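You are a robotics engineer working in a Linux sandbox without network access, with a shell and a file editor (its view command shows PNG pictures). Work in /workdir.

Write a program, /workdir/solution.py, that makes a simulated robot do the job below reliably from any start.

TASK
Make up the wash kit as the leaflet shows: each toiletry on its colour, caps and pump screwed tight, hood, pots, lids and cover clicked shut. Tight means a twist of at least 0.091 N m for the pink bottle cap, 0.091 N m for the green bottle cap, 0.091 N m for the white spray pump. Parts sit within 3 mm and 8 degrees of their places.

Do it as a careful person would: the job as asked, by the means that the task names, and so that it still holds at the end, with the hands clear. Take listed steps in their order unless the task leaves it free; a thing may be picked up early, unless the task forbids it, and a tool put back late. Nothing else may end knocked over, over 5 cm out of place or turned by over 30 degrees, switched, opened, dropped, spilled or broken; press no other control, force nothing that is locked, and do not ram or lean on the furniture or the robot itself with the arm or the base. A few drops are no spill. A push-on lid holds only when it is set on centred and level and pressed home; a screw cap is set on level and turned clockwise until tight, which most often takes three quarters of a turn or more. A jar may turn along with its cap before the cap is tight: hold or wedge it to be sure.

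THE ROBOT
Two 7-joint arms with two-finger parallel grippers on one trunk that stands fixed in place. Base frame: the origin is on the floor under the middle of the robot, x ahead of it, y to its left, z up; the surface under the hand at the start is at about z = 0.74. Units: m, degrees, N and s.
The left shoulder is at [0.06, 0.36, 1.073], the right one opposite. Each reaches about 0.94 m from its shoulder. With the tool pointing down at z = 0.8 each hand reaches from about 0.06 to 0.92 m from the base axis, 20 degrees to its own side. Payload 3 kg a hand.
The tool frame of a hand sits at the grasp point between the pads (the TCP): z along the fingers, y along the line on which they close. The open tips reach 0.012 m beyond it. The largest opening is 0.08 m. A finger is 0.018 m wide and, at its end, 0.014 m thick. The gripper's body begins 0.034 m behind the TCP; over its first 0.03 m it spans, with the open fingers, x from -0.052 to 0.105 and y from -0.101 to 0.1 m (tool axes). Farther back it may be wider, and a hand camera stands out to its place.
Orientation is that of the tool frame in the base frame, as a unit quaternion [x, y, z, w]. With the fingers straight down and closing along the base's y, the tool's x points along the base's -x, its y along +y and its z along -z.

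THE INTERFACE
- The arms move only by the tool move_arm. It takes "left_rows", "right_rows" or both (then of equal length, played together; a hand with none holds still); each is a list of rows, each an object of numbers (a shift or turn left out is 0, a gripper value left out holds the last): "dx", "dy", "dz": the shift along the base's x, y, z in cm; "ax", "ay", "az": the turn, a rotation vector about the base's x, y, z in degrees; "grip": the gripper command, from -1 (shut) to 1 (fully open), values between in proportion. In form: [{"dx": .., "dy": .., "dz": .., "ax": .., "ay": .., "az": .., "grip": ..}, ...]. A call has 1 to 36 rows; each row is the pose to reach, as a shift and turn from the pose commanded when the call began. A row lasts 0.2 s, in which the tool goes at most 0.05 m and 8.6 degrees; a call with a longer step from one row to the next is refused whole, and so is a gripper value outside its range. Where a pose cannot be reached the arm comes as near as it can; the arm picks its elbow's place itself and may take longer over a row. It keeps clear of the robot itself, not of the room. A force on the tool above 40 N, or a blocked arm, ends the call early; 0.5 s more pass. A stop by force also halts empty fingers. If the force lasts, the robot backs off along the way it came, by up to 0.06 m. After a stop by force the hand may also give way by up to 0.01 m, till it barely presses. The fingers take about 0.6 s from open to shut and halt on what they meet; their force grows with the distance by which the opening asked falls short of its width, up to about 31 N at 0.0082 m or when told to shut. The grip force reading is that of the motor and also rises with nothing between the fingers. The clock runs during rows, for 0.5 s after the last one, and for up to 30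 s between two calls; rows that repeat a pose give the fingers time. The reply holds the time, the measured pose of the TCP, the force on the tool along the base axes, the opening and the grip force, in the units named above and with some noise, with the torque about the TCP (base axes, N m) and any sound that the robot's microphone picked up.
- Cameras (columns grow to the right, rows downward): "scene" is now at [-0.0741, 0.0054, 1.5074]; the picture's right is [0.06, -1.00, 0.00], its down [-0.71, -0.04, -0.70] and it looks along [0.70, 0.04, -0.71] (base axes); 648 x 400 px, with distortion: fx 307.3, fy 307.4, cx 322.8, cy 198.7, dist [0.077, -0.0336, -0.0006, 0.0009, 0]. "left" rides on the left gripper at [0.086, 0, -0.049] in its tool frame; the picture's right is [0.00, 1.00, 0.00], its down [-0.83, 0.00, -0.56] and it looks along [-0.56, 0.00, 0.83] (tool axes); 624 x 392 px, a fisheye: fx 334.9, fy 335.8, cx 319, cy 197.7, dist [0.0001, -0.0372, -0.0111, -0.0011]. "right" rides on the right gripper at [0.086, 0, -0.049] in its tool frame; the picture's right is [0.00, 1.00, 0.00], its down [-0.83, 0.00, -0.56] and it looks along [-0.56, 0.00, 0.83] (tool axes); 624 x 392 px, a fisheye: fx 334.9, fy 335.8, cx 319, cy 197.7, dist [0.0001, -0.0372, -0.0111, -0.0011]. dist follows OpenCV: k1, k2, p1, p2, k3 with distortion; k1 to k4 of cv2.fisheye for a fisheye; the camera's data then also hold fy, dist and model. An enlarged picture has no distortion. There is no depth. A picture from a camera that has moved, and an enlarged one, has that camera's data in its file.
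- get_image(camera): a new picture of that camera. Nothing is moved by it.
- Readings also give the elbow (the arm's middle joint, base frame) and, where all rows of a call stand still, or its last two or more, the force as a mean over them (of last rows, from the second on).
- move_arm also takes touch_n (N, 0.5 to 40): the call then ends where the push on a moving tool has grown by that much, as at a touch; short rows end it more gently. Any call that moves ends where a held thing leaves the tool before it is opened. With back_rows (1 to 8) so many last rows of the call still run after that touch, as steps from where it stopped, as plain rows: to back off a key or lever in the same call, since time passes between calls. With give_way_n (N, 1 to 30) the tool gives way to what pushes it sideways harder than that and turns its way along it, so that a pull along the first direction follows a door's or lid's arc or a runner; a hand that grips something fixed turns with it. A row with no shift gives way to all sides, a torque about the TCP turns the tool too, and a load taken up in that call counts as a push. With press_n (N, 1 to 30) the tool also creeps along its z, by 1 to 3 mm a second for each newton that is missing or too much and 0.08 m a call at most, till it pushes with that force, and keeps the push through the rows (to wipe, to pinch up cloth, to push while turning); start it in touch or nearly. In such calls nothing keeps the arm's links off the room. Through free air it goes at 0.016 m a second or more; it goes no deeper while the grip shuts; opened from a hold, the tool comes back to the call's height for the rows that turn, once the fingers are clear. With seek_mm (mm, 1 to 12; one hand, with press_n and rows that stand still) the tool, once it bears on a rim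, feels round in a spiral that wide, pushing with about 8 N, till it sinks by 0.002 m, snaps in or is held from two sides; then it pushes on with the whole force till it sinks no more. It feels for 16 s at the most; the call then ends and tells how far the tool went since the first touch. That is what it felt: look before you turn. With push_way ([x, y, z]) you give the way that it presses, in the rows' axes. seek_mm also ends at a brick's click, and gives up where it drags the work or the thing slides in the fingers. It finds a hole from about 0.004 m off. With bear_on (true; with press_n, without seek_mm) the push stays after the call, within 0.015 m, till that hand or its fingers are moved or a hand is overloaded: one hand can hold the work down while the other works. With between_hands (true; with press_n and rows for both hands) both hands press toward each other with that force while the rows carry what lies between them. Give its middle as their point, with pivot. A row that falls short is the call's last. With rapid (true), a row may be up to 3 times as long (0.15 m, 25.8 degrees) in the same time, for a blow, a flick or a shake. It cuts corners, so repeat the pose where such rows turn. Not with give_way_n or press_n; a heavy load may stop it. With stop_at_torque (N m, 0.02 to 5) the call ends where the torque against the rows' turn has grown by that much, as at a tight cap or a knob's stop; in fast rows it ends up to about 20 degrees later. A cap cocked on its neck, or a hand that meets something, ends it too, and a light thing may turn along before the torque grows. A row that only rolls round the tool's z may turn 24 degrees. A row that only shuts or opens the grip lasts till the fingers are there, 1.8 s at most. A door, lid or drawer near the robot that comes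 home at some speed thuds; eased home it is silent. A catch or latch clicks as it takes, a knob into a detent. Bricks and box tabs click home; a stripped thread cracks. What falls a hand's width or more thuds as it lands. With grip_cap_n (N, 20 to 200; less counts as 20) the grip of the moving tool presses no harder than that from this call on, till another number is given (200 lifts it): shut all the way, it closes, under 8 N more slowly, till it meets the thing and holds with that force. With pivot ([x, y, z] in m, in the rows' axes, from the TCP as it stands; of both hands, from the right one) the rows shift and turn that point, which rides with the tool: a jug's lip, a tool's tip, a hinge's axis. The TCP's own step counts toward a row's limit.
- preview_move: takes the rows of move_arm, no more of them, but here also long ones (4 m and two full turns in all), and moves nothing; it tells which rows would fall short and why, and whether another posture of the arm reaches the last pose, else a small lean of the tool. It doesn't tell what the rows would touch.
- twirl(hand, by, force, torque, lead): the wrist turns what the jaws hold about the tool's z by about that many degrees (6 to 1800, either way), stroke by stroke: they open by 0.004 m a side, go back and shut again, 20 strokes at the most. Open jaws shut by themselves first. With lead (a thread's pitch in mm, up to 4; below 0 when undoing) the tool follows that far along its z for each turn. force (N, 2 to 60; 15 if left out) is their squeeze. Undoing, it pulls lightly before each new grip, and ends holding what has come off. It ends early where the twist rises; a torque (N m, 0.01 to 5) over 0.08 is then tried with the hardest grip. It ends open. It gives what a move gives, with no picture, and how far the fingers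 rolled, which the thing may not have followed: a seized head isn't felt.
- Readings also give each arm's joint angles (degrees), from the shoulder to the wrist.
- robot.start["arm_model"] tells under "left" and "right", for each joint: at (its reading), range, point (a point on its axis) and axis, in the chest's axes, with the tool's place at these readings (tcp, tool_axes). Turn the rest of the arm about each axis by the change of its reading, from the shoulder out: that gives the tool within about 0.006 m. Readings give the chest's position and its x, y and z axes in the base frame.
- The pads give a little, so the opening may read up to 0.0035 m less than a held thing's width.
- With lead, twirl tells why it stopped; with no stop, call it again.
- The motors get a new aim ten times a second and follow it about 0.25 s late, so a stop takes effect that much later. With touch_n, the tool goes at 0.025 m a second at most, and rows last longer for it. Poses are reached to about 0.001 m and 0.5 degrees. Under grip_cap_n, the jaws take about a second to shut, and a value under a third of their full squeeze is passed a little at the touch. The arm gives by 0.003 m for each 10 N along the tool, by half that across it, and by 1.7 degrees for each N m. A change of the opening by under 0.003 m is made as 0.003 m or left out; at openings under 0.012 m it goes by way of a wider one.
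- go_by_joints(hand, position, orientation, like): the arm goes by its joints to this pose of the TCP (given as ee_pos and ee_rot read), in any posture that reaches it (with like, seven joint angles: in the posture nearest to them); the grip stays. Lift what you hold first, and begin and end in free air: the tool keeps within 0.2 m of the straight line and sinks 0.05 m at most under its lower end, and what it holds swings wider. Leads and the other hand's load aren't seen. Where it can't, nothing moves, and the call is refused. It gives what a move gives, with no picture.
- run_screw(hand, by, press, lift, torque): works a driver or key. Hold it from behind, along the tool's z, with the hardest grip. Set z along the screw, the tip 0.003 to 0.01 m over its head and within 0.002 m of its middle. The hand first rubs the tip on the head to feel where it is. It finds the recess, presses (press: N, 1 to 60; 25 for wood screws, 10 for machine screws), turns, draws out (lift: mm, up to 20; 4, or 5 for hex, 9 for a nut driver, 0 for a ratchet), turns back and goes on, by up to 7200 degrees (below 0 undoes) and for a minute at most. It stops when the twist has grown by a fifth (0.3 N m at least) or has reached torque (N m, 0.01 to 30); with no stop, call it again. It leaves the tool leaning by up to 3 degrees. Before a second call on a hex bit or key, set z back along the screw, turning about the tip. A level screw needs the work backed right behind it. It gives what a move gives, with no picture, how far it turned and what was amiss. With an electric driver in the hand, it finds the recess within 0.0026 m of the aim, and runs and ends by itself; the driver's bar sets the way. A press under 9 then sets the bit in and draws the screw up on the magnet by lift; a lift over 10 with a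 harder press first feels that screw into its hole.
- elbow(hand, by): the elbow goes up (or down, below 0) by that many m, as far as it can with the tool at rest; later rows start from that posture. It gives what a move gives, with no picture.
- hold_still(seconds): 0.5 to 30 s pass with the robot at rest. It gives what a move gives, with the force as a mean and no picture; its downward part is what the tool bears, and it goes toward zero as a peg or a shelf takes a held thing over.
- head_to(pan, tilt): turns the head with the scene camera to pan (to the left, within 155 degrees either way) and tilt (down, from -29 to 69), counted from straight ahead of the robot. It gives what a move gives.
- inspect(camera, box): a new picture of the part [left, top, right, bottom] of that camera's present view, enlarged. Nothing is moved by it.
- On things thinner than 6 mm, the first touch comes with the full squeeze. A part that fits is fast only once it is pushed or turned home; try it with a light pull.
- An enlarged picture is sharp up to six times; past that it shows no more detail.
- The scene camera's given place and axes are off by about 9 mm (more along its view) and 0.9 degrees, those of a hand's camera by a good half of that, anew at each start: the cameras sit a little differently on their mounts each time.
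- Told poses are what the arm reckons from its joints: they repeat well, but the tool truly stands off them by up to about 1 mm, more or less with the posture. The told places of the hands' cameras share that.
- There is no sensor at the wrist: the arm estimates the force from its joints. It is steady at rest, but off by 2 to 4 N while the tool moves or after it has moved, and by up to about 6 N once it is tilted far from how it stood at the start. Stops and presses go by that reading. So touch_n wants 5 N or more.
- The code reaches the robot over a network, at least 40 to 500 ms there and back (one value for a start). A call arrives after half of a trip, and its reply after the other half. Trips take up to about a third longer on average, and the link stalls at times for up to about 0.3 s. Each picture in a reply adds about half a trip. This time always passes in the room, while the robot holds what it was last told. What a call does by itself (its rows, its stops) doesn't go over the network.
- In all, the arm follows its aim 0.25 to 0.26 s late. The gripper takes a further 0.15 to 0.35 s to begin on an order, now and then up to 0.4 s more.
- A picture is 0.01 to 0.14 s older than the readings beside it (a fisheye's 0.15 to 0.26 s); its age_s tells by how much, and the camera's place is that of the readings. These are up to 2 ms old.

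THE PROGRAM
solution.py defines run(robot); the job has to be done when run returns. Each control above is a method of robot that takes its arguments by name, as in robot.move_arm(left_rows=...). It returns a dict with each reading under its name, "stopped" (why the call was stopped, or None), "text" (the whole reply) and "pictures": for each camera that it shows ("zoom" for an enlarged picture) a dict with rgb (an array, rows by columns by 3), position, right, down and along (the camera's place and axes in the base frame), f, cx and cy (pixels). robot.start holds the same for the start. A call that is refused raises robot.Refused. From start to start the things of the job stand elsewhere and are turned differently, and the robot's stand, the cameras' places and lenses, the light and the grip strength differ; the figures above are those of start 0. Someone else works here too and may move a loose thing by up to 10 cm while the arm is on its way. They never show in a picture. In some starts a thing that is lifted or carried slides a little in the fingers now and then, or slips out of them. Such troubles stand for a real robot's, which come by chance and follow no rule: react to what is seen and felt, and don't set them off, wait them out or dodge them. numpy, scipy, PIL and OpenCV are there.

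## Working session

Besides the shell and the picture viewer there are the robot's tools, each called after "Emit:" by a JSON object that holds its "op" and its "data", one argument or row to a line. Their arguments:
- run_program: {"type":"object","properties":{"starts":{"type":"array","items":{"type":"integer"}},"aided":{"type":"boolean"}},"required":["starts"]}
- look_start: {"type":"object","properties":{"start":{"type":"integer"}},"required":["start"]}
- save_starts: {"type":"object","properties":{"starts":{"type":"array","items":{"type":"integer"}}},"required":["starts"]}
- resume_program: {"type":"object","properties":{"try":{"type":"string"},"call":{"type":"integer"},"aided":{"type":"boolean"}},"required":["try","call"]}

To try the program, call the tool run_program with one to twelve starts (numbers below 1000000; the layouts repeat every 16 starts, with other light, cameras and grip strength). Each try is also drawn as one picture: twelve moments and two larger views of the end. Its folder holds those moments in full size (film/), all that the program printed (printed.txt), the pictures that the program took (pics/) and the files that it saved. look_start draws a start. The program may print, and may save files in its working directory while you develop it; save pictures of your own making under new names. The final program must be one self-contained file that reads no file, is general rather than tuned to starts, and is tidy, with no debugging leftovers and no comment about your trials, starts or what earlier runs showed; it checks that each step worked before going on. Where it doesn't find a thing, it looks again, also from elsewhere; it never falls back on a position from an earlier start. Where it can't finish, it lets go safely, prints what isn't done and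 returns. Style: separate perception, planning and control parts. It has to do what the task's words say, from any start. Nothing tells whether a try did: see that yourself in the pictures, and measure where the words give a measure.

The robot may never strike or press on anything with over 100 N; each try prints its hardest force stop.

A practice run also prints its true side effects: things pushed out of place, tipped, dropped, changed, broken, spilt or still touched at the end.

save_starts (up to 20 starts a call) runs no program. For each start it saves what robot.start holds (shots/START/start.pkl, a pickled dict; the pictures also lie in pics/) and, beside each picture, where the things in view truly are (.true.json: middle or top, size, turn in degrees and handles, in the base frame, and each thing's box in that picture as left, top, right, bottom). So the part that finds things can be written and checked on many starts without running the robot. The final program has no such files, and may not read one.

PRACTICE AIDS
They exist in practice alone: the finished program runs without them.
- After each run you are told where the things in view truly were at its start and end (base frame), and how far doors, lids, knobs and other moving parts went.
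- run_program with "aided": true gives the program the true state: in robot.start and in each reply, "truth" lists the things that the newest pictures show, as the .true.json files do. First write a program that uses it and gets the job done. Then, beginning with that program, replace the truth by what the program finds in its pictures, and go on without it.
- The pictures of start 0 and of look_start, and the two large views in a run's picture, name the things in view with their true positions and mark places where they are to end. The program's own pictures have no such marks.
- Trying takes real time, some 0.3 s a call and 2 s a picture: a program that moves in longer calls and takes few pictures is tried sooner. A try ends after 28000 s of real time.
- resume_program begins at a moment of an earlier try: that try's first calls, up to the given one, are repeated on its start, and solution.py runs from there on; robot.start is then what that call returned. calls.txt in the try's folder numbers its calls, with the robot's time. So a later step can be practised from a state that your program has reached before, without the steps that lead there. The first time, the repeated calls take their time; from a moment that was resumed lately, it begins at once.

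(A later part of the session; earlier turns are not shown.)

View /workdir/runs/063_start187/film.png

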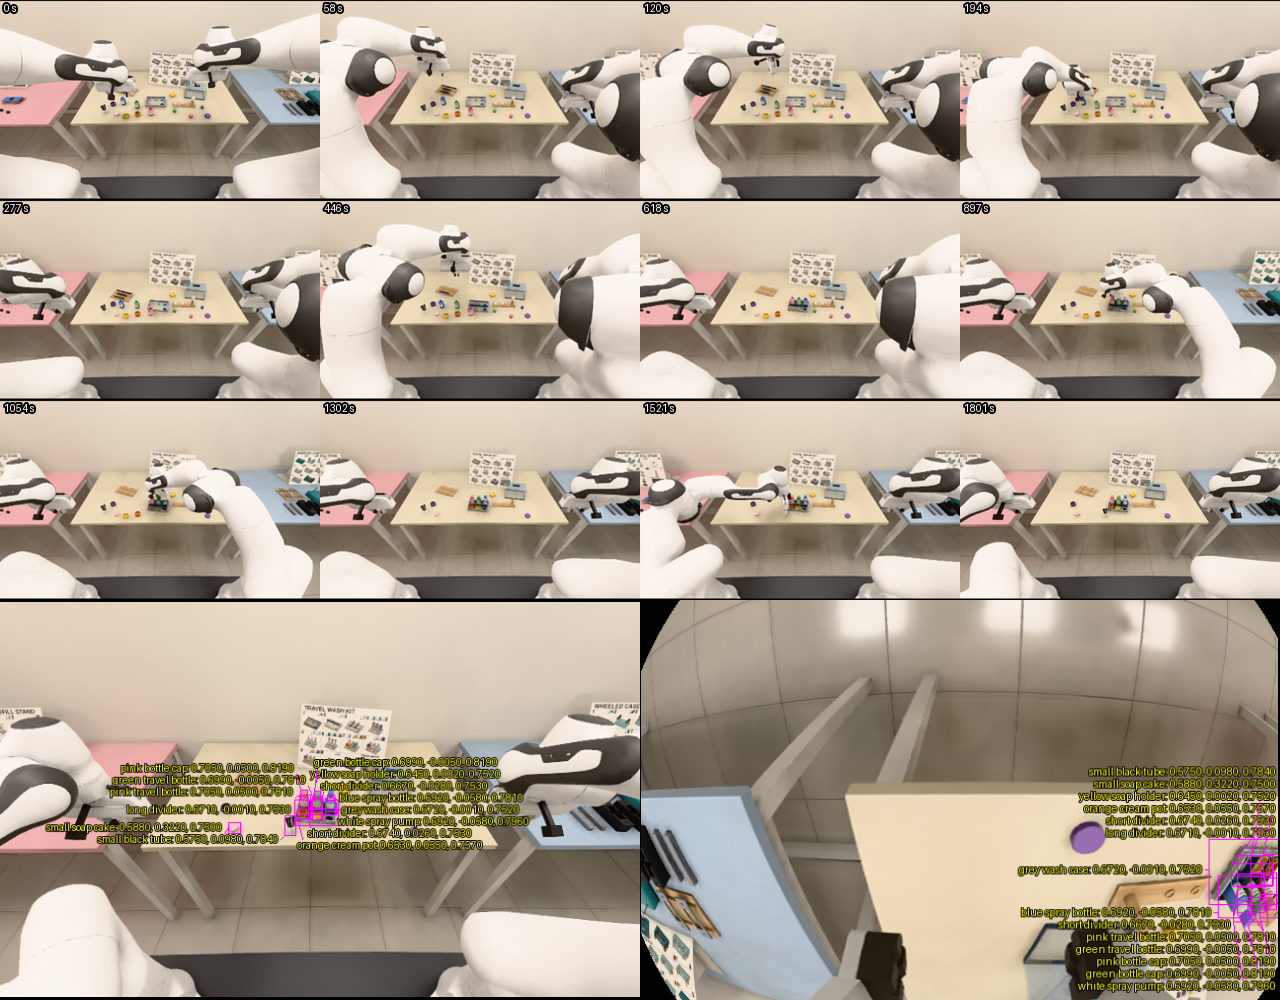

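```bash
cd /workdir && sed -n 853,1101p solution.py; cat dev/sheet.py
```

```text
# ======================================================================================
# Planning
# ======================================================================================

DOWN = np.diag([-1.0, 1.0, -1.0])
TIP, FINGER_HALF = 13.0, 9.0
CAMERA_PLACE, CAMERA_SLANT = np.array([86.0, 0.0, -49.0]), 34.06
CLEAR_HEIGHT, SINKING = NOMINAL_TABLE + 240, 55.0
UPPER_ARM, FOREARM, WRIST_OFFSET, HAND_LENGTH = 326.6, 392.8, 88.0, 207.0
BODY = np.array([  # boxes in the tool's frame, for y > 0: x from, to; y from, to; z from, to
    (-19, 19, -102, 102, -48, -34), (-24, 24, -102, 102, -66, -48), (-32, 32, -102, 102, -126, -66),
    (-53, -24, -21, 21, -77, -39), (72, 110, -15, 15, -86, -46), (24, 91, -7, 7, -104, -68),
    (-48, 48, -48, 48, -280, -100)], float)
FINGER = np.array([(-9, 9, 0, 14, -7, 8), (-10.5, 10.5, 0, 20, -16, -7), (-10.5, 10.5, 0, 26.5, -35, -16)], float)
BODY_POINTS = surface([block(z0, z1, (x1 - x0) / 2, y1, ((x0 + x1) / 2, 0)) for x0, x1, _, y1, z0, z1 in BODY], 10)


def attitude(heading, pitch=0.0):
    """The tool's axes. At heading 0 the camera is on the robot's side; pitch turns the fingers away from it."""
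    return turn("ZY", (heading, -pitch)) @ DOWN


def heading_of(tool):
    return yaw_of(tool[:3, :3] @ DOWN)


def hand_boxes(opening):
    return np.vstack([BODY, FINGER + np.array([0, 0, 1, 1, 0, 0]) * opening / 2])


def finger_points(opening, step=1.5):
    boxes = FINGER + np.array([0, 0, 1, 1, 0, 0]) * opening / 2
    points = surface([block(z0, z1 + (TIP - z1) * (z1 > 0), x1, (y1 - y0) / 2, (0, (y0 + y1) / 2)) for _, x1, y0, y1, z0, z1 in boxes], step)
    return np.vstack([points, points * (1, -1, 1)])


def box_gaps(points, boxes):
    """The distance of each point to the nearest box; below 0 inside one."""
    gaps = np.maximum(boxes[:, 0::2] - points[:, None], points[:, None] - boxes[:, 1::2])
    return (np.linalg.norm(np.maximum(gaps, 0), axis=2) + np.minimum(gaps.max(axis=2), 0)).min(axis=1)


class Reach:
    """What an arm can do, with its elbow up."""

    def __init__(self, sign):
        self.sign, self.shoulder = sign, np.array([60.0, 360.0 * sign, 1073.0])

    def bearing(self, place):
        return np.degrees(np.arctan2(*(place - self.shoulder)[1::-1]))

    def posture(self, tool):
        """How far the wrist is from the shoulder, its roll from mid-range, its bend, and the forearm's roll."""
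        axis = tool[:3, 2]
        hinge = tool[:3, 3] - HAND_LENGTH * axis - self.shoulder
        across = np.r_[hinge[:2], 0] / np.linalg.norm(hinge[:2])
        for _ in range(5):
            wrist = hinge - WRIST_OFFSET * across
            span, level = np.linalg.norm(wrist), np.linalg.norm(wrist[:2])
            corner = np.arccos(min(1.0, (span ** 2 + FOREARM ** 2 - UPPER_ARM ** 2) / (2 * span * FOREARM)))
            slope = np.arctan2(wrist[2], level) - corner - np.radians(12)
            forearm = np.r_[np.cos(slope) * wrist[:2] / level, np.sin(slope)]
            aside = forearm - (forearm @ axis) * axis
            across = across + 2 * aside / np.linalg.norm(aside)
            across = across - (across @ axis) * axis
            across /= np.linalg.norm(across)
        roll = np.degrees(np.arctan2(across @ tool[:3, 1], -across @ tool[:3, 0]))
        outward = np.arctan2(axis[1] * forearm[0] - axis[0] * forearm[1], (axis @ forearm) * forearm[2] - axis[2])
        return span, wrap(roll - 45 * self.sign), np.degrees(np.arcsin(np.linalg.norm(aside))), np.degrees(outward)

    def cost(self, tool):
        """How awkward a pose is. Far across the middle the other arm is in the way."""
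        span, roll, bend, outward = self.posture(tool)
        across = -self.sign * tool[1, 3]
        strains = np.array([(span - 680) / 34, (abs(roll) - 100) / 50, (25 - bend) / 16, (abs(outward) - 85) / 60, (across - 250) / 90])
        return 3 * (np.maximum(strains, 0) ** 2).sum() if strains.max() <= 1 else np.inf

    def passes(self, start, end):
        """Whether the wrist can follow a straight move."""
        return all(self.cost(tool) < np.inf for tool in self.between(start, end, np.linspace(0, 1, 2 + int(self.sweep(start, end)[1] / 5))))

    def unwound(self, tool):
        """The tool's heading, counted the way that the wrist turns to get there, and its lean about x and y."""
        near = self.bearing(tool[:3, 3]) - self.posture(tool)[1] - 45 * self.sign
        lean = np.array([tool[1, 2], -tool[0, 2]]) / np.sinc(np.arccos(min(1, -tool[2, 2])) / np.pi)
        return np.r_[near + wrap(heading_of(tool) - near), np.degrees(lean)]

    def between(self, start, end, fractions):
        first, last = self.unwound(start), self.unwound(end)
        steps = [(start[:3, 3] + f * (end - start)[:3, 3], first + f * (last - first)) for f in fractions]
        return [twist((*place, *lean, 0)) @ make_pose(rotation=attitude(heading)) for place, (heading, *lean) in steps]

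    def sweep(self, start, end):
        """The length of a move, and the angle that it turns."""
        turned = self.unwound(end) - self.unwound(start)
        return distance(start, end), abs(turned[0]) + np.linalg.norm(turned[1:])

    def paced(self, line, speed):
        """Poses, one for each row, that go along a line of poses, ease in and out, and sink slowly where they may meet something."""
        def duration(start, end):
            length, angle = self.sweep(start, end)
            sunk = min(start[2, 3], CLEAR_HEIGHT) - min(end[2, 3], CLEAR_HEIGHT)
            return max(length / speed * 5, sunk / SINKING * 5, angle / 7.5) + 1e-6

        rows = np.cumsum([0, *map(duration, line, line[1:])])
        count = int(np.ceil(rows[-1] + 1.05)) if rows[-1] > 0.002 else 0
        pace = np.minimum(np.minimum(np.arange(1, count + 1), np.arange(count, 0, -1)), 2.0)
        at = np.interp(np.cumsum(pace) / max(pace.sum(), 1) * rows[-1], rows, np.arange(len(line)))
        return [self.between(line[k], line[k + 1], [f - k])[0] for k, f in zip(np.minimum(at, len(line) - 2).astype(int), at)]


class Obstacles:
    """Points on things, and the table."""

    def __init__(self, points, table):
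        self.points, self.table = points, table

    def near(self, place, radius):
        return Obstacles(self.points[np.linalg.norm(self.points[:, :2] - place[:2], axis=1) < radius], self.table)

    def gap(self, frame, boxes, enough=30.0):
        """How far boxes in a frame (mirrored in its y) are from the nearest thing."""
        up = frame[2, :3] * (1, -np.sign(frame[2, 1]), 1)
        lowest = frame[2, 3] + np.minimum(boxes[:, 0::2] * up, boxes[:, 1::2] * up).sum(axis=1).min()
        local = apply(inverse(frame), self.points[self.points[:, 2] > lowest - enough])
        local[:, 1] = abs(local[:, 1])
        local = local[((local > boxes[:, 0::2].min(axis=0) - enough) & (local < boxes[:, 1::2].max(axis=0) + enough)).all(axis=1)]
        return min(box_gaps(local, boxes).min(initial=enough), lowest - self.table)

    def hand_gap(self, tool, opening, lifts=(0,), enough=8.0):
        """The least room round the hand as it comes straight down to a pose."""
        boxes, least = hand_boxes(opening), enough
        for lift in lifts:
            least = min(least, self.gap(raised(tool, lift), boxes, enough))
            if least < 0:
                break
        return least

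    def relief(self, margin):
        """A function that tells how high things stand within a margin of places, (x, y)."""
        def cells(places):
            return tuple(np.clip((places[..., k] - low) / 4, 0, 399).astype(int) for k, low in enumerate((0, -800)))

        heights = np.full((400, 400), self.table, np.float32)
        np.maximum.at(heights, cells(self.points), self.points[:, 2])
        heights = cv2.dilate(heights, cv2.getStructuringElement(cv2.MORPH_ELLIPSE, (margin // 2 + 1,) * 2))
        return lambda places: heights[cells(places)]

    def shade(self, eye, points):
        """The share of the points that cannot be seen from a place."""
        rays = points - eye
        lengths = np.linalg.norm(rays, axis=1)
        along = (self.points - eye) @ (rays / lengths[:, None]).T
        aside = ((self.points - eye) ** 2).sum(axis=1)[:, None] - along ** 2
        return ((aside < 9) & (along > 0) & (along < lengths - 5)).any(axis=0).mean()


def cheapest(options, cost, most=1):
    """The best of (least cost, option) pairs by a further cost, which is worked out only where it can matter."""
    best = []
    for least, option in sorted(options, key=lambda pair: pair[0]):
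        if least == np.inf or len(best) >= most and least >= best[most - 1][0]:
            break
        best = sorted(best + [(least + cost(option), option)], key=lambda pair: pair[0])
    return [pair for pair in best[:most] if pair[0] < np.inf]


def room_cost(gap, wanted=6.0, least=0.5):
    return 12 * ramp(gap, wanted, 0) ** 2 if gap >= least else np.inf


def viewpoint(target, heading, slant, span):
    """The tool's pose at which its camera looks at a point, slant degrees off the vertical."""
    axes = attitude(heading, slant - CAMERA_SLANT)
    along = np.array([-np.sin(np.radians(CAMERA_SLANT)), 0, np.cos(np.radians(CAMERA_SLANT))])
    return make_pose(target - axes @ (span * along + CAMERA_PLACE), axes)


def plan_look(reach, obstacles, points, heading, slant, span, screens=None, wanted=None):
    """A free pose, near the one asked for, that faces the points and sees the wanted ones past the screens."""
    target, wanted = (points.min(axis=0) + points.max(axis=0)) / 2, points if wanted is None else wanted
    obstacles, screens = obstacles.near(target, span + 250), (screens or obstacles).near(target, span)
    options = []
    for swing, lean, farther in itertools.product(range(-180, 180, 20), (0, -12, 10, 22), (0, 35, 80)):
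        tool = viewpoint(target, heading + swing, slant + lean, span + farther)
        options.append((abs(swing) / 40 + abs(lean) / 12 + farther / 50 + reach.cost(tool), tool))

    def cost(tool):
        return (room_cost(obstacles.hand_gap(tool, 80, enough=18), 18, 10)
                + 8 * screens.shade(apply(tool, CAMERA_PLACE), wanted[::max(1, len(wanted) // 16)]))

    best = cheapest(options, cost)
    if not best:
        raise NoViewpoint("there is no place to look from")
    return best[0][1]


def plan_way(reach, obstacles, start, end, opening, margin=12.0):
    """Up, across and down with an empty hand. One that goes far stays above anything that may stand on the table."""
    def clear(tool):
        return obstacles.hand_gap(tool, opening, enough=margin) >= margin

    length, angle = reach.sweep(start, end)
    if offset(start, end) > 150:
        obstacles = Obstacles(obstacles.points, obstacles.table + TUBE.height)
    fractions = np.linspace(0, 1, int(max(length / 20, angle / 10)) + 2)
    low = min(start[2, 3], end[2, 3])
    for height in np.arange(low, low + 330, 10):
        corners = [raised(pose, max(height - pose[2, 3], 0)) for pose in (start, end)]
        if all(map(clear, corners)) and all(map(clear, reach.between(*corners, fractions))):
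            return corners + [end]
    raise Trouble("there is no free way")


SLIDE = 22.0  # how far a load may slide down in the fingers and still be held
SWERVES = [np.zeros(2)] + [far * turn("z", angle)[:2, 0] for far in (110, 230) for angle in range(0, 360, 45)]


def plan_carry(reach, obstacles, start, end, opening, load):
    """Up, along a curve and down with a load, given as points in the tool's frame. The curve keeps it low
    and over the bare table as far as it can."""
    def profile(places):
        steps = np.linalg.norm(np.gradient(places, axis=0), axis=1)
        needed = (near(places[:, None] + swept[..., :2]) + SLIDE + 5 - swept[..., 2]).max(axis=1)
        needed[[0, -1]] = np.maximum(needed[[0, -1]] + (6, 0), (start[2, 3], end[2, 3]))
        heights = (needed - 1.5 * abs(steps.cumsum() - steps.cumsum()[:, None])).max(axis=1)
        lengths = np.maximum(np.hypot(steps, np.gradient(heights)), 3 * angle / len(places))
        lengths[[0, -1]] += 0.4 * (heights[[0, -1]] - (start[2, 3], end[2, 3]))
        risks = (0.25 + ramp(heights + underside[:, 2] - obstacles.table, 10, 80) + 3 * ramp(places[:, 0], 570, 520)
                 + 1.2 * (around(places + underside[:, :2]) > obstacles.table + 5))
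        return lengths @ risks if steps.max() < 16 else np.inf, np.c_[places, heights]

    def tools(line):
        return [make_pose(place, axes) for place, axes in zip(line, rotations)]

    length, angle = reach.sweep(start, end)
    along = np.linspace(0, 1, int(min(8 + length / 5 + angle / 5, 90)))[:, None]
    rotations = np.array([tool[:3, :3] for tool in reach.between(start, end, along[:, 0])])
    swept = np.vstack([BODY_POINTS, finger_points(opening, 7), load[::4]]).astype(np.float32) @ rotations.transpose(0, 2, 1).astype(np.float32)
    underside = np.c_[rotations[:, :2] @ load.mean(axis=0), (rotations[:, 2] @ load.T).min(axis=1)]
    near, around = obstacles.relief(20), obstacles.relief(36)
    straight = start[:2, 3] + along * (end - start)[:2, 3]
    curves = [straight + 3 * along * (1 - along) * ((1 - along) * first + along * last) for first in SWERVES for last in SWERVES]
    _, line = cheapest([profile(curve.astype(np.float32)) for curve in curves],
                       lambda line: 10 * np.minimum([reach.cost(tool) for tool in tools(line)[::4]], 50).sum())[0]
    return tools(line)[0], tools(line), end


@dataclass
"""sheet.py RUN FROM TO [cols] [size] -> /tmp/sheet.png"""
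import sys,glob,os,cv2,numpy as np
run,a,b=sys.argv[1],int(sys.argv[2]),int(sys.argv[3]); cols=int(sys.argv[4]) if len(sys.argv)>4 else 6; size=int(sys.argv[5]) if len(sys.argv)>5 else 310
calls=[int(l.split()[0]) for l in open(run+'/calls.txt') if l.strip().endswith('inspect')]
fs=sorted(glob.glob(run+'/pics/*_zoom.png'),key=lambda f:int(os.path.basename(f).split('_')[0]))
ims=[]
for c,f in zip(calls[len(calls)-len(fs):],fs):
    if a<=c<=b:
        im=cv2.resize(cv2.imread(f),(size,size),interpolation=cv2.INTER_AREA); cv2.putText(im,str(c),(4,22),0,.7,(255,0,255),2); ims.append(im)
while len(ims)%cols: ims.append(0*ims[0])
cv2.imwrite('/tmp/sheet.png',np.vstack([np.hstack(ims[k:k+cols]) for k in range(0,len(ims),cols)]))
```

```bash
cd /workdir && python3 dev/sheet.py runs/063_start187 630 795 8 235 && sed -n '630,752p' runs/063_start187/calls.txt | awk '{printf "%s:%s:%s ", $1,int($2),substr($4,1,4)} END{print ""}'; grep -c go_by runs/063_start187/calls.txt; grep go_by runs/063_*/calls.txt runs/062_*/calls.txt
```

```text
630:1214:move 631:1215:move 632:1217:move 633:1224:move 634:1224:insp 635:1227:move 636:1227:insp 637:1231:move 638:1231:insp 639:1234:move 640:1235:insp 641:1239:move 642:1239:insp 643:1240:prev 644:1246:move 645:1246:insp 646:1247:move 647:1248:move 648:1250:move 649:1250:insp 650:1256:move 651:1256:insp 652:1256:insp 653:1258:move 654:1259:move 655:1261:move 656:1262:move 657:1269:move 658:1269:insp 659:1274:move 660:1277:move 661:1277:insp 662:1281:move 663:1285:move 664:1285:insp 665:1289:move 666:1289:insp 667:1292:move 668:1292:insp 669:1295:move 670:1295:insp 671:1302:move 672:1306:move 673:1306:insp 674:1309:move 675:1309:insp 676:1313:move 677:1313:insp 678:1313:prev 679:1316:move 680:1316:insp 681:1318:move 682:1319:move 683:1320:move 684:1320:insp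 685:1330:move 686:1331:move 687:1331:insp 688:1331:insp 689:1333:move 690:1336:move 691:1337:move 692:1341:move 693:1341:insp 694:1343:move 695:1343:insp 696:1344:prev 697:1348:move 698:1348:insp 699:1354:move 700:1358:move 701:1358:insp 702:1362:move 703:1362:insp 704:1371:move 705:1375:move 706:1375:insp 707:1378:move 708:1378:insp 709:1381:move 710:1381:insp 711:1387:move 712:1391:move 713:1391:insp 714:1404:move 715:1408:move 716:1408:insp 717:1411:move 718:1411:insp 719:1413:move 720:1413:insp 721:1420:move 722:1424:move 723:1424:insp 724:1429:move 725:1433:move 726:1433:insp 727:1435:move 728:1435:insp 729:1439:move 730:1439:insp 731:1443:move 732:1444:prev 733:1447:move 734:1447:insp 735:1449:move 736:1450:move 737:1451:move 738:1451:insp 739:1455:move 740:1461:move 741:1462:move 742:1463:move 743:1464:move 744:1466:move 745:1467:move 746:1470:move 747:1471:move 748:1476:move 749:1480:move 750:1480:insp 751:1485:move 752:1489:move 
0
runs/063_start181/calls.txt:898 1693.2 s go_by_joints
runs/062_start171/calls.txt:714 1500.5 s go_by_joints
runs/062_start172/calls.txt:759 1572.1 s go_by_joints
```

View /tmp/sheet.png

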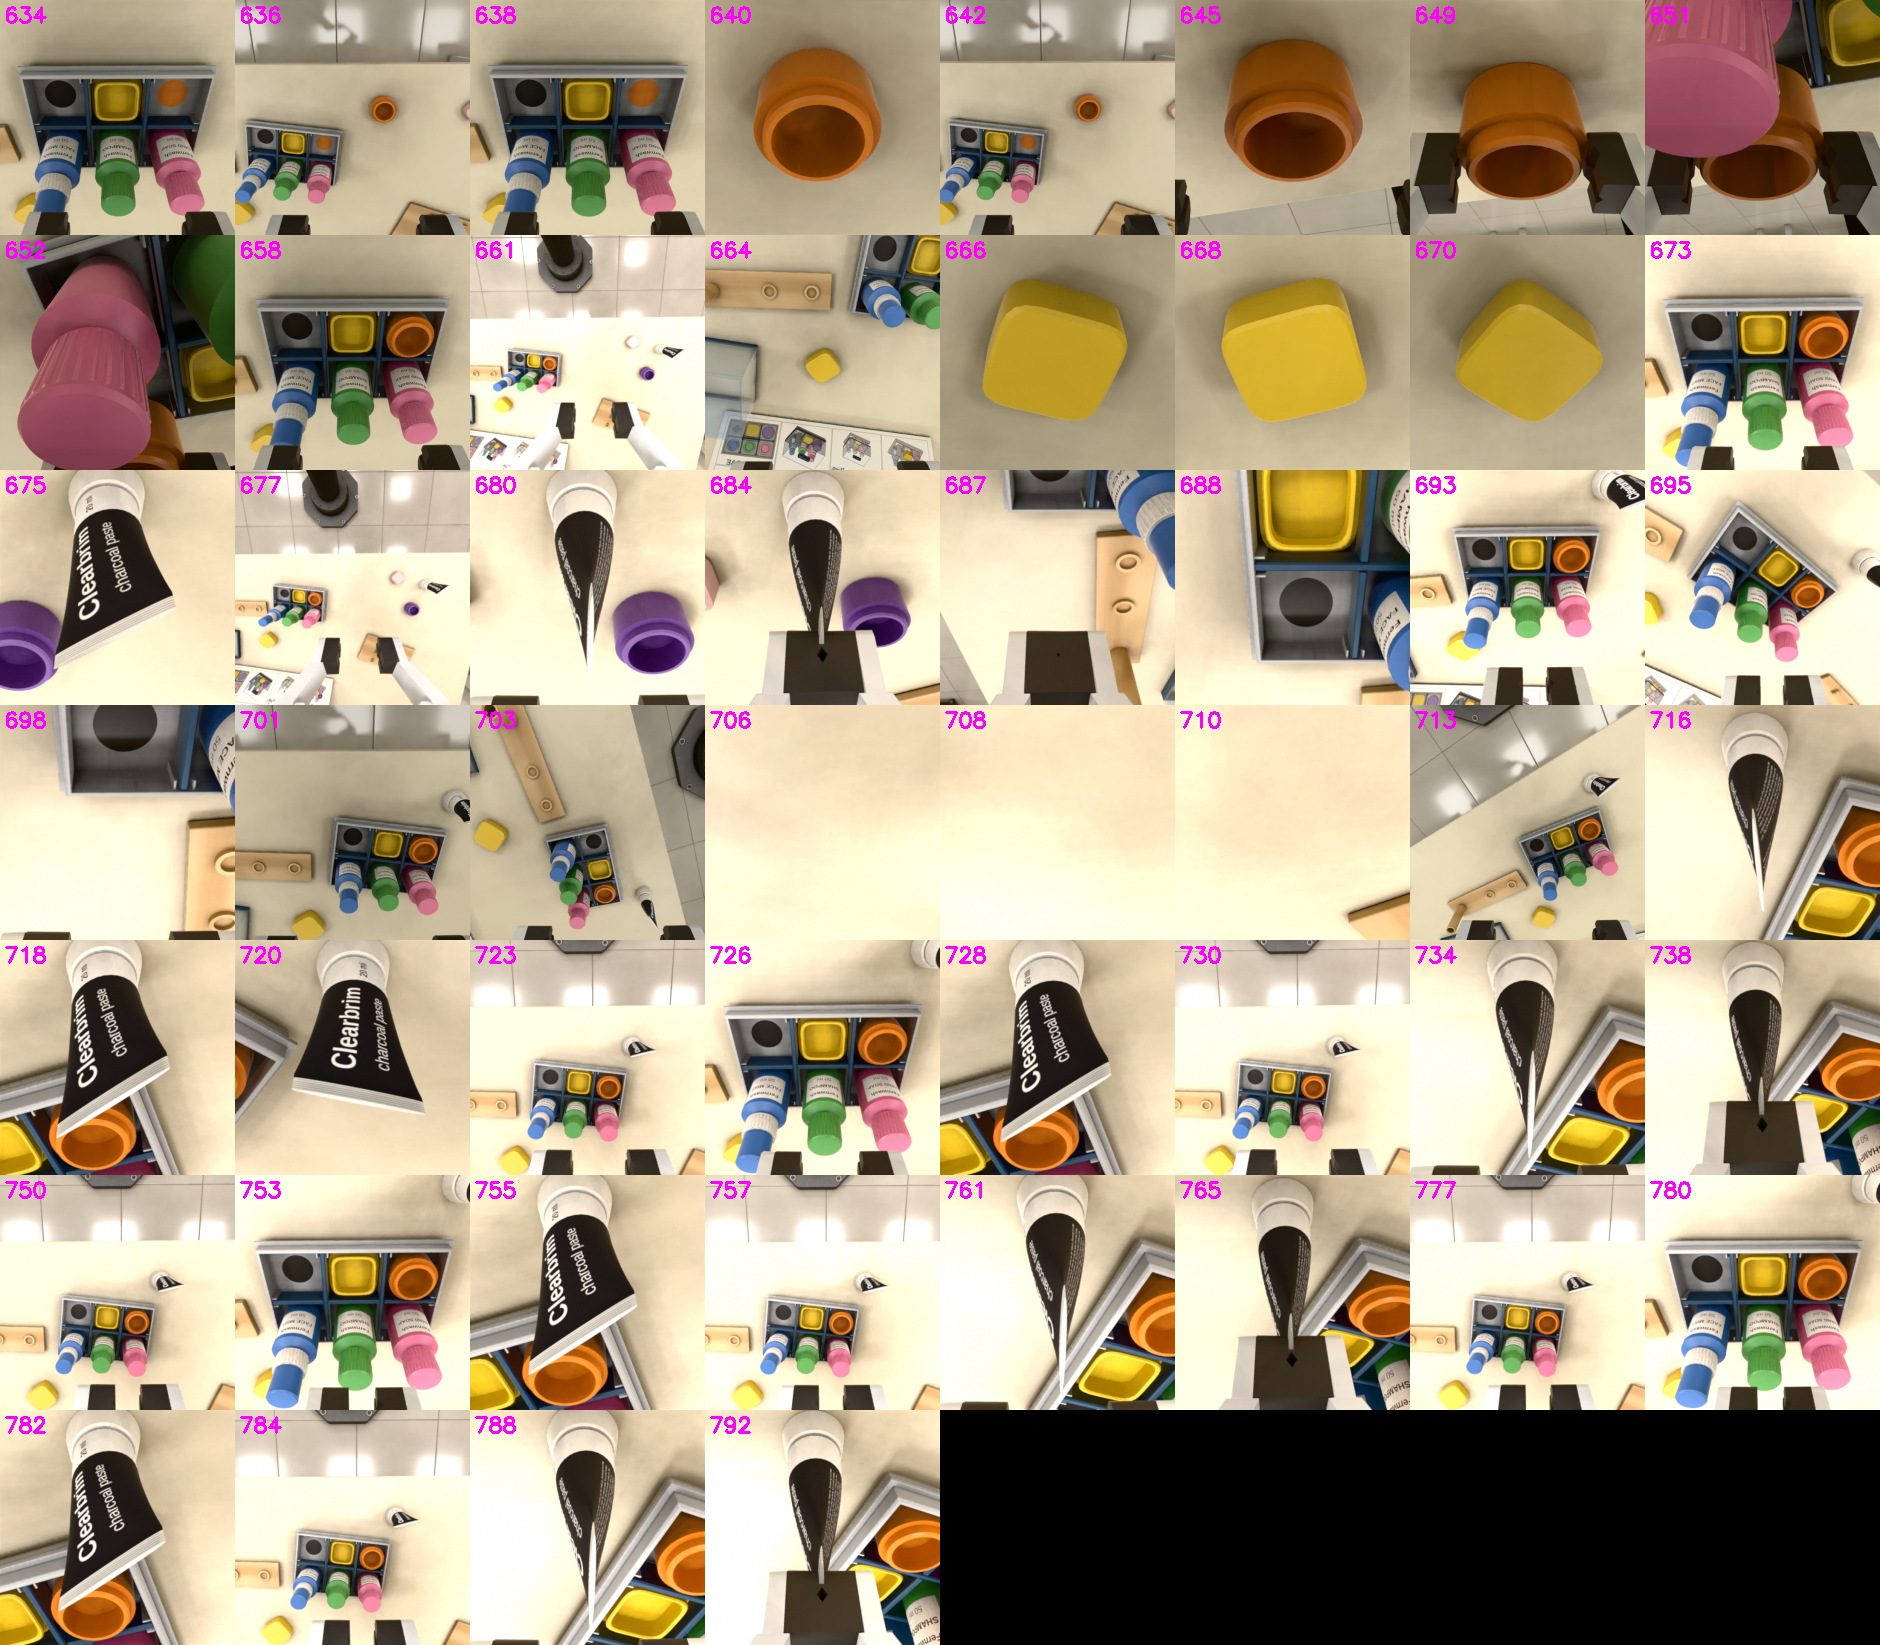

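```bash
cd /workdir && cat > solution.py <<'E'
def run(robot):
    print(robot.start["text"])
    print([k for k in robot.start])
    m = robot.start.get("arm_model")
    if m: print([(j["at"], j["range"]) for j in m["left"]["joints"]] if "joints" in m["left"] else m["left"])
E
```

```text
(no output)
```

Emit:
{"op": "resume_program", "data": {
  "try": "063_start187",
  "call": 739
}}

```text
start 187: the program ran to its end; ended at 1456 s after 0 calls; force stops 0; side effects: wk tube is still touched; picture: runs/064_start187/film.png
truly, at the start (base frame, m): grey wash case middle [0.721, 0.02, 0.752], turned -91.0 degrees; long divider middle [0.92, 0.285, 0.757], turned -111.0 degrees; short divider middle [0.882, 0.299, 0.757], turned -111.0 degrees; short divider middle [0.845, 0.313, 0.757], turned -111.0 degrees; pink travel bottle middle [0.587, 0.058, 0.777], turned -77.0 degrees; white bottle nozzle middle [0.691, -0.146, 0.756], turned -92.0 degrees; green travel bottle middle [0.664, 0.173, 0.777], turned -100.0 degrees; white bottle nozzle middle [0.689, -0.204, 0.756], turned -92.0 degrees; blue spray bottle middle [0.706, 0.293, 0.777], turned -103.0 degrees; orange cream pot middle [0.584, 0.161, 0.753], turned -92.0 degrees; yellow soap holder middle [0.569, 0.25, 0.748], turned -87.0 degrees; small soap cake middle [0.588, 0.322, 0.75], turned -134.0 degrees; small black tube middle [0.612, 0.416, 0.784], turned -50.0 degrees; pink bottle cap middle [0.56, -0.252, 0.752], turned -128.0 degrees; green bottle cap middle [0.617, -0.132, 0.752], turned -55.0 degrees; white spray pump middle [0.686, -0.282, 0.795], turned -92.0 degrees
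truly, at the end (base frame, m): grey wash case middle [0.672, -0.001, 0.752], turned -97.0 degrees; long divider middle [0.671, -0.001, 0.753], turned -97.0 degrees; short divider middle [0.674, 0.026, 0.753], turned -7.0 degrees; short divider middle [0.667, -0.028, 0.753], turned -8.0 degrees; pink travel bottle middle [0.705, 0.05, 0.781], turned -98.0 degrees; white bottle nozzle middle [0.705, 0.049, 0.819], turned -98.0 degrees; green travel bottle middle [0.699, -0.005, 0.781], turned -99.0 degrees; white bottle nozzle middle [0.699, -0.004, 0.819], turned -20.0 degrees; blue spray bottle middle [0.692, -0.058, 0.781], turned -99.0 degrees; orange cream pot middle [0.653, 0.055, 0.757], turned -100.0 degrees; yellow soap holder middle [0.645, 0.002, 0.752], turned -97.0 degrees; small soap cake middle [0.588, 0.322, 0.75], turned -134.0 degrees; small black tube middle [0.626, -0.048, 0.854], turned -97.0 degrees; pink bottle cap middle [0.705, 0.05, 0.819], turned -135.0 degrees; green bottle cap middle [0.699, -0.005, 0.819], turned -62.0 degrees; white spray pump middle [0.692, -0.058, 0.796], turned -100.0 degrees
time_s: 1455.8
left_ee_pos: [0.6255, -0.0463, 0.905]
left_ee_rot: [0.748, 0.663, -0.001, 0.002]
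left_wrist_force: [-2.6, 0.8, -2.2]
left_wrist_torque: [-0.06, -0.24, -0.09]
left_gripper_width: 0.0
left_gripper_force: 42.9
left_joint angles: [163.7, -83.9, -90.8, 86.2, -83.8, 89.3, -27.1]
left_elbow: [0.385, 0.3691, 1.105]
left hand out of reach, approached as far as the arm can: row 14 (row 14: joint 1 at its end (1 is at the shoulder); short by 0.01 m and 0.0 degrees)
right_ee_pos: [0.3998, -0.5201, 1.0002]
right_ee_rot: [0.0, 1.0, 0.001, 0.0]
right_wrist_force: [-1.2, -1.1, -0.9]
right_wrist_torque: [0.22, -0.34, 0.03]
right_gripper_width: 0.0498
right_gripper_force: 0.0
right_joint angles: [-8.9, -25.8, -16.8, 155.2, -9.3, 50.0, -18.0]
right_elbow: [-0.009, -0.3731, 1.392]
left joints allow a turn about the tool's z of: [180.0, -140.0]
chest position: [0.0001, -0.0, 1.073]
chest axes: [[1.0, 0.0, -0.0001], [0.0, 1.0, 0.0001], [0.0001, -0.0001, 1.0]]
head pan, tilt: [-0.2, 43.8]
['stopped', 'text', 'time_s', 'left_ee_pos', 'left_ee_rot', 'left_wrist_force', 'left_wrist_torque', 'left_gripper_width', 'left_gripper_force', 'left_joint angles', 'left_elbow', 'left hand out of reach, approached as far as the arm can', 'right_ee_pos', 'right_ee_rot', 'right_wrist_force', 'right_wrist_torque', 'right_gripper_width', 'right_gripper_force', 'right_joint angles', 'right_elbow', "left joints allow a turn about the tool's z of", 'chest position', 'chest axes', 'head pan, tilt', 'pictures', 'arm_model']
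{'at': [10.82, -16.72, 7.86, 140.73, 2.73, 55.91, 16.84], 'range': [[-164.0, 164.0], [-99.0, 99.0], [-164.0, 164.0], [6.0, 174.0], [-164.0, 164.0], [-33.0, 179.0], [-209.0, 119.0]], 'point': [[0.06, 0.36, 0.0], [0.06, 0.36, 0.0], [-0.0293, 0.3771, 0.3026], [0.0455, 0.3513, 0.3262], [0.3928, 0.2421, 0.179], [0.3928, 0.2421, 0.179], [0.477, 0.2167, 0.0719]], 'axis': [[0.0, 0.0, -1.0], [0.1878, 0.9822, 0.0], [0.2826, -0.054, -0.9577], [0.3147, 0.9484, 0.0394], [-0.7924, 0.2396, 0.561], [0.2894, 0.9572, -0.0001], [0.0006, -0.0001, 1.0]], 'slides': [False, False, False, False, False, False, False], 'tcp': [0.477, 0.2167, -0.0281], 'tool_axes': [[-1.0, -0.0003, 0.0006], [-0.0003, 1.0, 0.0001], [-0.0006, 0.0001, -1.0]]}
```

```bash
cd /workdir && cat > solution.py <<'E'
def run(robot):
    s = robot.start
    print(s["left_ee_pos"], s["left_joint angles"], s["left_elbow"])
    like = [j for j in s["arm_model"]["left"]["at"]]
    r = robot.go_by_joints(hand="left", position=list(s["left_ee_pos"]), orientation=list(s["left_ee_rot"]), like=like)
    print(r["time_s"], r["stopped"], r["left_ee_pos"], r["left_joint angles"], r["left_elbow"])
E
grep -h "unwound" runs/0[56]*/log.txt | cut -c1-150 | head -20; sed -n 1,200p dev/devrun.py | head -80
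```

```text
#323   unwound left [0.6 -17.6 -8.8 148.8 -3.7 48.7 -5.5] None
#431   unwound right [-16.0 -17.7 7.8 149.1 3.0 48.3 -10.7] None
#482   unwound right [-14.3 -17.6 6.0 148.9 2.2 48.4 -10.0] None
#741   unwound left [2.8 -27.8 -28.7 154.7 -16.6 51.6 -12.4] None
#362   unwound right [7.2 -29.2 -33.2 154.9 -19.7 51.6 -10.2] None
#149   unwound left [-5.7 -26.0 -19.8 154.9 -11.4 50.6 -16.2] None
#784   unwound left [-4.8 -26.4 -20.9 155.3 -11.7 50.2 -16.0] None
#366   unwound right [2.3 -27.5 -28.1 154.7 -16.3 51.4 -12.7] None

# ---- development only
import pickle, time, traceback, os, io
np.set_printoptions(precision=2, suppress=True, linewidth=220)
TRUE = {"case": "grey wash case", "long divider": "long divider", "first short divider": "short divider", "second short divider": "short divider",
        "pink bottle": "pink travel bottle", "green bottle": "green travel bottle", "blue bottle": "blue spray bottle", "first nozzle": "white bottle nozzle",
        "second nozzle": "white bottle nozzle", "pump": "white spray pump", "pink cap": "pink bottle cap", "green cap": "green bottle cap", "hood": "blue spray hood",
        "orange pot": "orange cream pot", "soap holder": "yellow soap holder", "tube": "small black tube", "soap": "small soap cake", "purple pot": "purple cream pot"}
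class Counting:
    def __init__(self, robot, n): self.r, self.n, self.start, self.Refused, self.truth, self.t, self.all = robot, n, robot.start, robot.Refused, [], 0, {}
    def __getattr__(self, name):
        f = getattr(self.r, name)
        def call(**kw):
            self.n += 1
            r = f(**kw)
            self.t = r.get('time_s', self.t)
            if r.get('truth'):
                self.truth = r['truth']
                for t in self.truth:
                    if t['name'] in ('short divider', 'white bottle nozzle'): continue
                    c = 1000 * np.array(t['centre']); old = self.all.get(t['name'])
                    if old is not None and np.linalg.norm(c - old) > 6: log('      true move %s %s -> %s tilt %s yaw %s' % (t['name'], fmt(old), fmt(c), t.get('tilt'), t.get('yaw')))
                    self.all[t['name']] = c
            for s in ('left', 'right'):
                if s + '_joint angles' in r:
                    j = np.array(r[s + '_joint angles']); state = (abs(j[[0, 2]]).max() > 90, r[s + '_elbow'][2] < 1.17)
                    if state != self.all.get(s, (False, False)): log('      POSTURE #%d %s %s elbow %s' % (self.n, s, fmt(np.rint(j)), fmt(1000 * np.array(r[s + '_elbow']))))
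                    self.all[s] = state
            for l in r['text'].split('\n'):
                if l.startswith('heard'): log('      #%d %s' % (self.n, l))
            if r.get('stopped') and 'as much as was asked' not in r['stopped'] and 'torque grew' not in r['stopped']: log('      stopped #%d %s' % (self.n, r['stopped'][:150]))
            if name == 'preview_move' and any('fall short' in k for k in r): log('      preview #%d %s' % (self.n, ' '.join(r['text'].split())[:420]))
            return r
        return call
ROBOT = None; LOG = None
def log(line):
    global LOG
    if ROBOT is None: return print(line)
    LOG = LOG or open('log.txt', 'w'); LOG.write(line + '\n'); LOG.flush()
def fmt(v):
    if isinstance(v, np.ndarray) and v.shape == (4, 4): return '(%.1f %.1f %.1f y%.1f)' % (*v[:3, 3], yaw_of(v))
    if isinstance(v, (float, np.floating)): return '%.2f' % v
    if isinstance(v, np.ndarray): return '[' + ' '.join('%.1f' % x for x in v.ravel()) + ']'
    return str(v)
def note(*a, arm=None, view=None, sighting=None, name=None, pose=None, held=None, first=False):
    if held:
        ts = [t for t in ROBOT.truth if t['name'] == TRUE.get(held)] if ROBOT else []
        if ts:
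            t = min(ts, key=lambda t: np.linalg.norm(1000 * np.array(t['centre']) - arm.pose[:3, 3]))
            c = apply(inverse(arm.pose), 1000 * np.array(t['centre']))
            if first: arm.grasp.true0 = c
            elif hasattr(arm.grasp, 'true0') and (np.linalg.norm(c - arm.grasp.true0) > 2.2 or t.get('tilt', 0) > 2): log('      TRUE SLIDE %s %s tilt %s' % (held, fmt(c - arm.grasp.true0), t.get('tilt')))
        return
    line = '#%d ' % (ROBOT.n if ROBOT else 0) + ' '.join(fmt(v) for v in a)
    if arm:
        if 'took' in line or 'pressed 8' in line: line += ' j%s m%s' % (np.rint(arm.reply[arm.side + '_joint angles'][4:]).astype(int), np.rint(arm.reach.posture(arm.pose)).astype(int))
        line += ' | w%.1f f%s %s' % (arm.width, fmt(arm.force), 'touch' if 'as much as was asked' in str(arm.stopped) else 'twist' if 'torque grew' in str(arm.stopped) else '')
    if pose is not None and ROBOT:
        ts = [t for t in ROBOT.truth if t['name'] == TRUE.get(name)]
        if ts:
            t = min(ts, key=lambda t: np.linalg.norm(1000 * np.array(t['centre'][:2]) - pose[:2, 3]))
            line += ' ERR %s %s' % (fmt(pose[:2, 3] - 1000 * np.array(t['centre'][:2])), '%.0f' % wrap(yaw_of(pose) - t['yaw'], SHAPES[name].symmetry) if SHAPES[name].symmetry else '')
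    log(line)
    if view is not None and ROBOT:
        im = view.picture['rgb'].copy()
        if sighting is not None and sighting.edges is not None:
            e = sighting.edges; m = abs(e.misfit(view, sighting.pose)) < max(.4, 1.6 / view.scale(sighting.pose[:3, 3]))
            for q, ok, s in zip(view.project(apply(sighting.pose, e.points)), m, e.strength):
                cv2.circle(im, tuple(np.rint(q).astype(int)), 2, (0, 255, 255) if ok and s > .5 else (255, 0, 0), -1)
        cv2.putText(im, '#%d' % ROBOT.n, (5, 25), 0, .8, (255, 0, 255), 2)
        cv2.imwrite('fit%04d%s.jpg' % (ROBOT.n, 'c' if name == 'case' else ''), im[..., ::-1])
class Saver(pickle.Pickler):
    def persistent_id(self, o):
        if isinstance(o, Counting): return ('robot',)
        if isinstance(o, type) and globals().get(o.__name__) is o and o.__module__ == Job.__module__: return ('class', o.__name__)
        if isinstance(o, np.ndarray) and o.ndim == 3 and o.dtype == np.uint8: return ('picture', o.shape)
class Loader(pickle.Unpickler):
    def persistent_load(self, p):
        return ROBOT if p[0] == 'robot' else globals()[p[1]] if p[0] == 'class' else np.zeros(p[1], np.uint8)
def save(job, k):
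```

Emit:
{"op": "resume_program", "data": {
  "try": "063_start187",
  "call": 748
}}

```text
start 187: the program ran to its end; ended at 1479 s after 1 calls; force stops 0; side effects: none; picture: runs/065_start187/film.png
truly, at the start (base frame, m): grey wash case middle [0.721, 0.02, 0.752], turned -91.0 degrees; long divider middle [0.92, 0.285, 0.757], turned -111.0 degrees; short divider middle [0.882, 0.299, 0.757], turned -111.0 degrees; short divider middle [0.845, 0.313, 0.757], turned -111.0 degrees; pink travel bottle middle [0.587, 0.058, 0.777], turned -77.0 degrees; white bottle nozzle middle [0.691, -0.146, 0.756], turned -92.0 degrees; green travel bottle middle [0.664, 0.173, 0.777], turned -100.0 degrees; white bottle nozzle middle [0.689, -0.204, 0.756], turned -92.0 degrees; blue spray bottle middle [0.706, 0.293, 0.777], turned -103.0 degrees; orange cream pot middle [0.584, 0.161, 0.753], turned -92.0 degrees; yellow soap holder middle [0.569, 0.25, 0.748], turned -87.0 degrees; small soap cake middle [0.588, 0.322, 0.75], turned -134.0 degrees; small black tube middle [0.612, 0.416, 0.784], turned -50.0 degrees; pink bottle cap middle [0.56, -0.252, 0.752], turned -128.0 degrees; green bottle cap middle [0.617, -0.132, 0.752], turned -55.0 degrees; white spray pump middle [0.686, -0.282, 0.795], turned -92.0 degrees
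truly, at the end (base frame, m): grey wash case middle [0.672, -0.001, 0.752], turned -97.0 degrees; long divider middle [0.671, -0.001, 0.753], turned -97.0 degrees; short divider middle [0.674, 0.026, 0.753], turned -7.0 degrees; short divider middle [0.667, -0.028, 0.753], turned -8.0 degrees; pink travel bottle middle [0.705, 0.05, 0.781], turned -98.0 degrees; green travel bottle middle [0.699, -0.005, 0.781], turned -99.0 degrees; blue spray bottle middle [0.692, -0.058, 0.781], turned -99.0 degrees; orange cream pot middle [0.653, 0.055, 0.757], turned -100.0 degrees; yellow soap holder middle [0.645, 0.002, 0.752], turned -97.0 degrees; small soap cake middle [0.588, 0.322, 0.75], turned -134.0 degrees; small black tube middle [0.58, 0.099, 0.784], turned -76.0 degrees; pink bottle cap middle [0.705, 0.05, 0.819], turned -135.0 degrees; green bottle cap middle [0.699, -0.005, 0.819], turned -62.0 degrees; white spray pump middle [0.692, -0.058, 0.796], turned -100.0 degrees; blue spray hood middle [0.692, -0.058, 0.834], turned -86.0 degrees; purple cream pot middle [0.696, 0.378, 0.753], turned -76.0 degrees
[0.3991, 0.5206, 1.0025] [54.5, -81.9, -67.8, 148.6, -66.7, 93.9, 25.7] [-0.057, 0.6561, 1.148]
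1478.6 None [0.3995, 0.5209, 1.0025] [-5.0, -26.7, -21.0, 155.0, -11.4, 50.6, -16.5] [-0.0152, 0.3829, 1.39]
```

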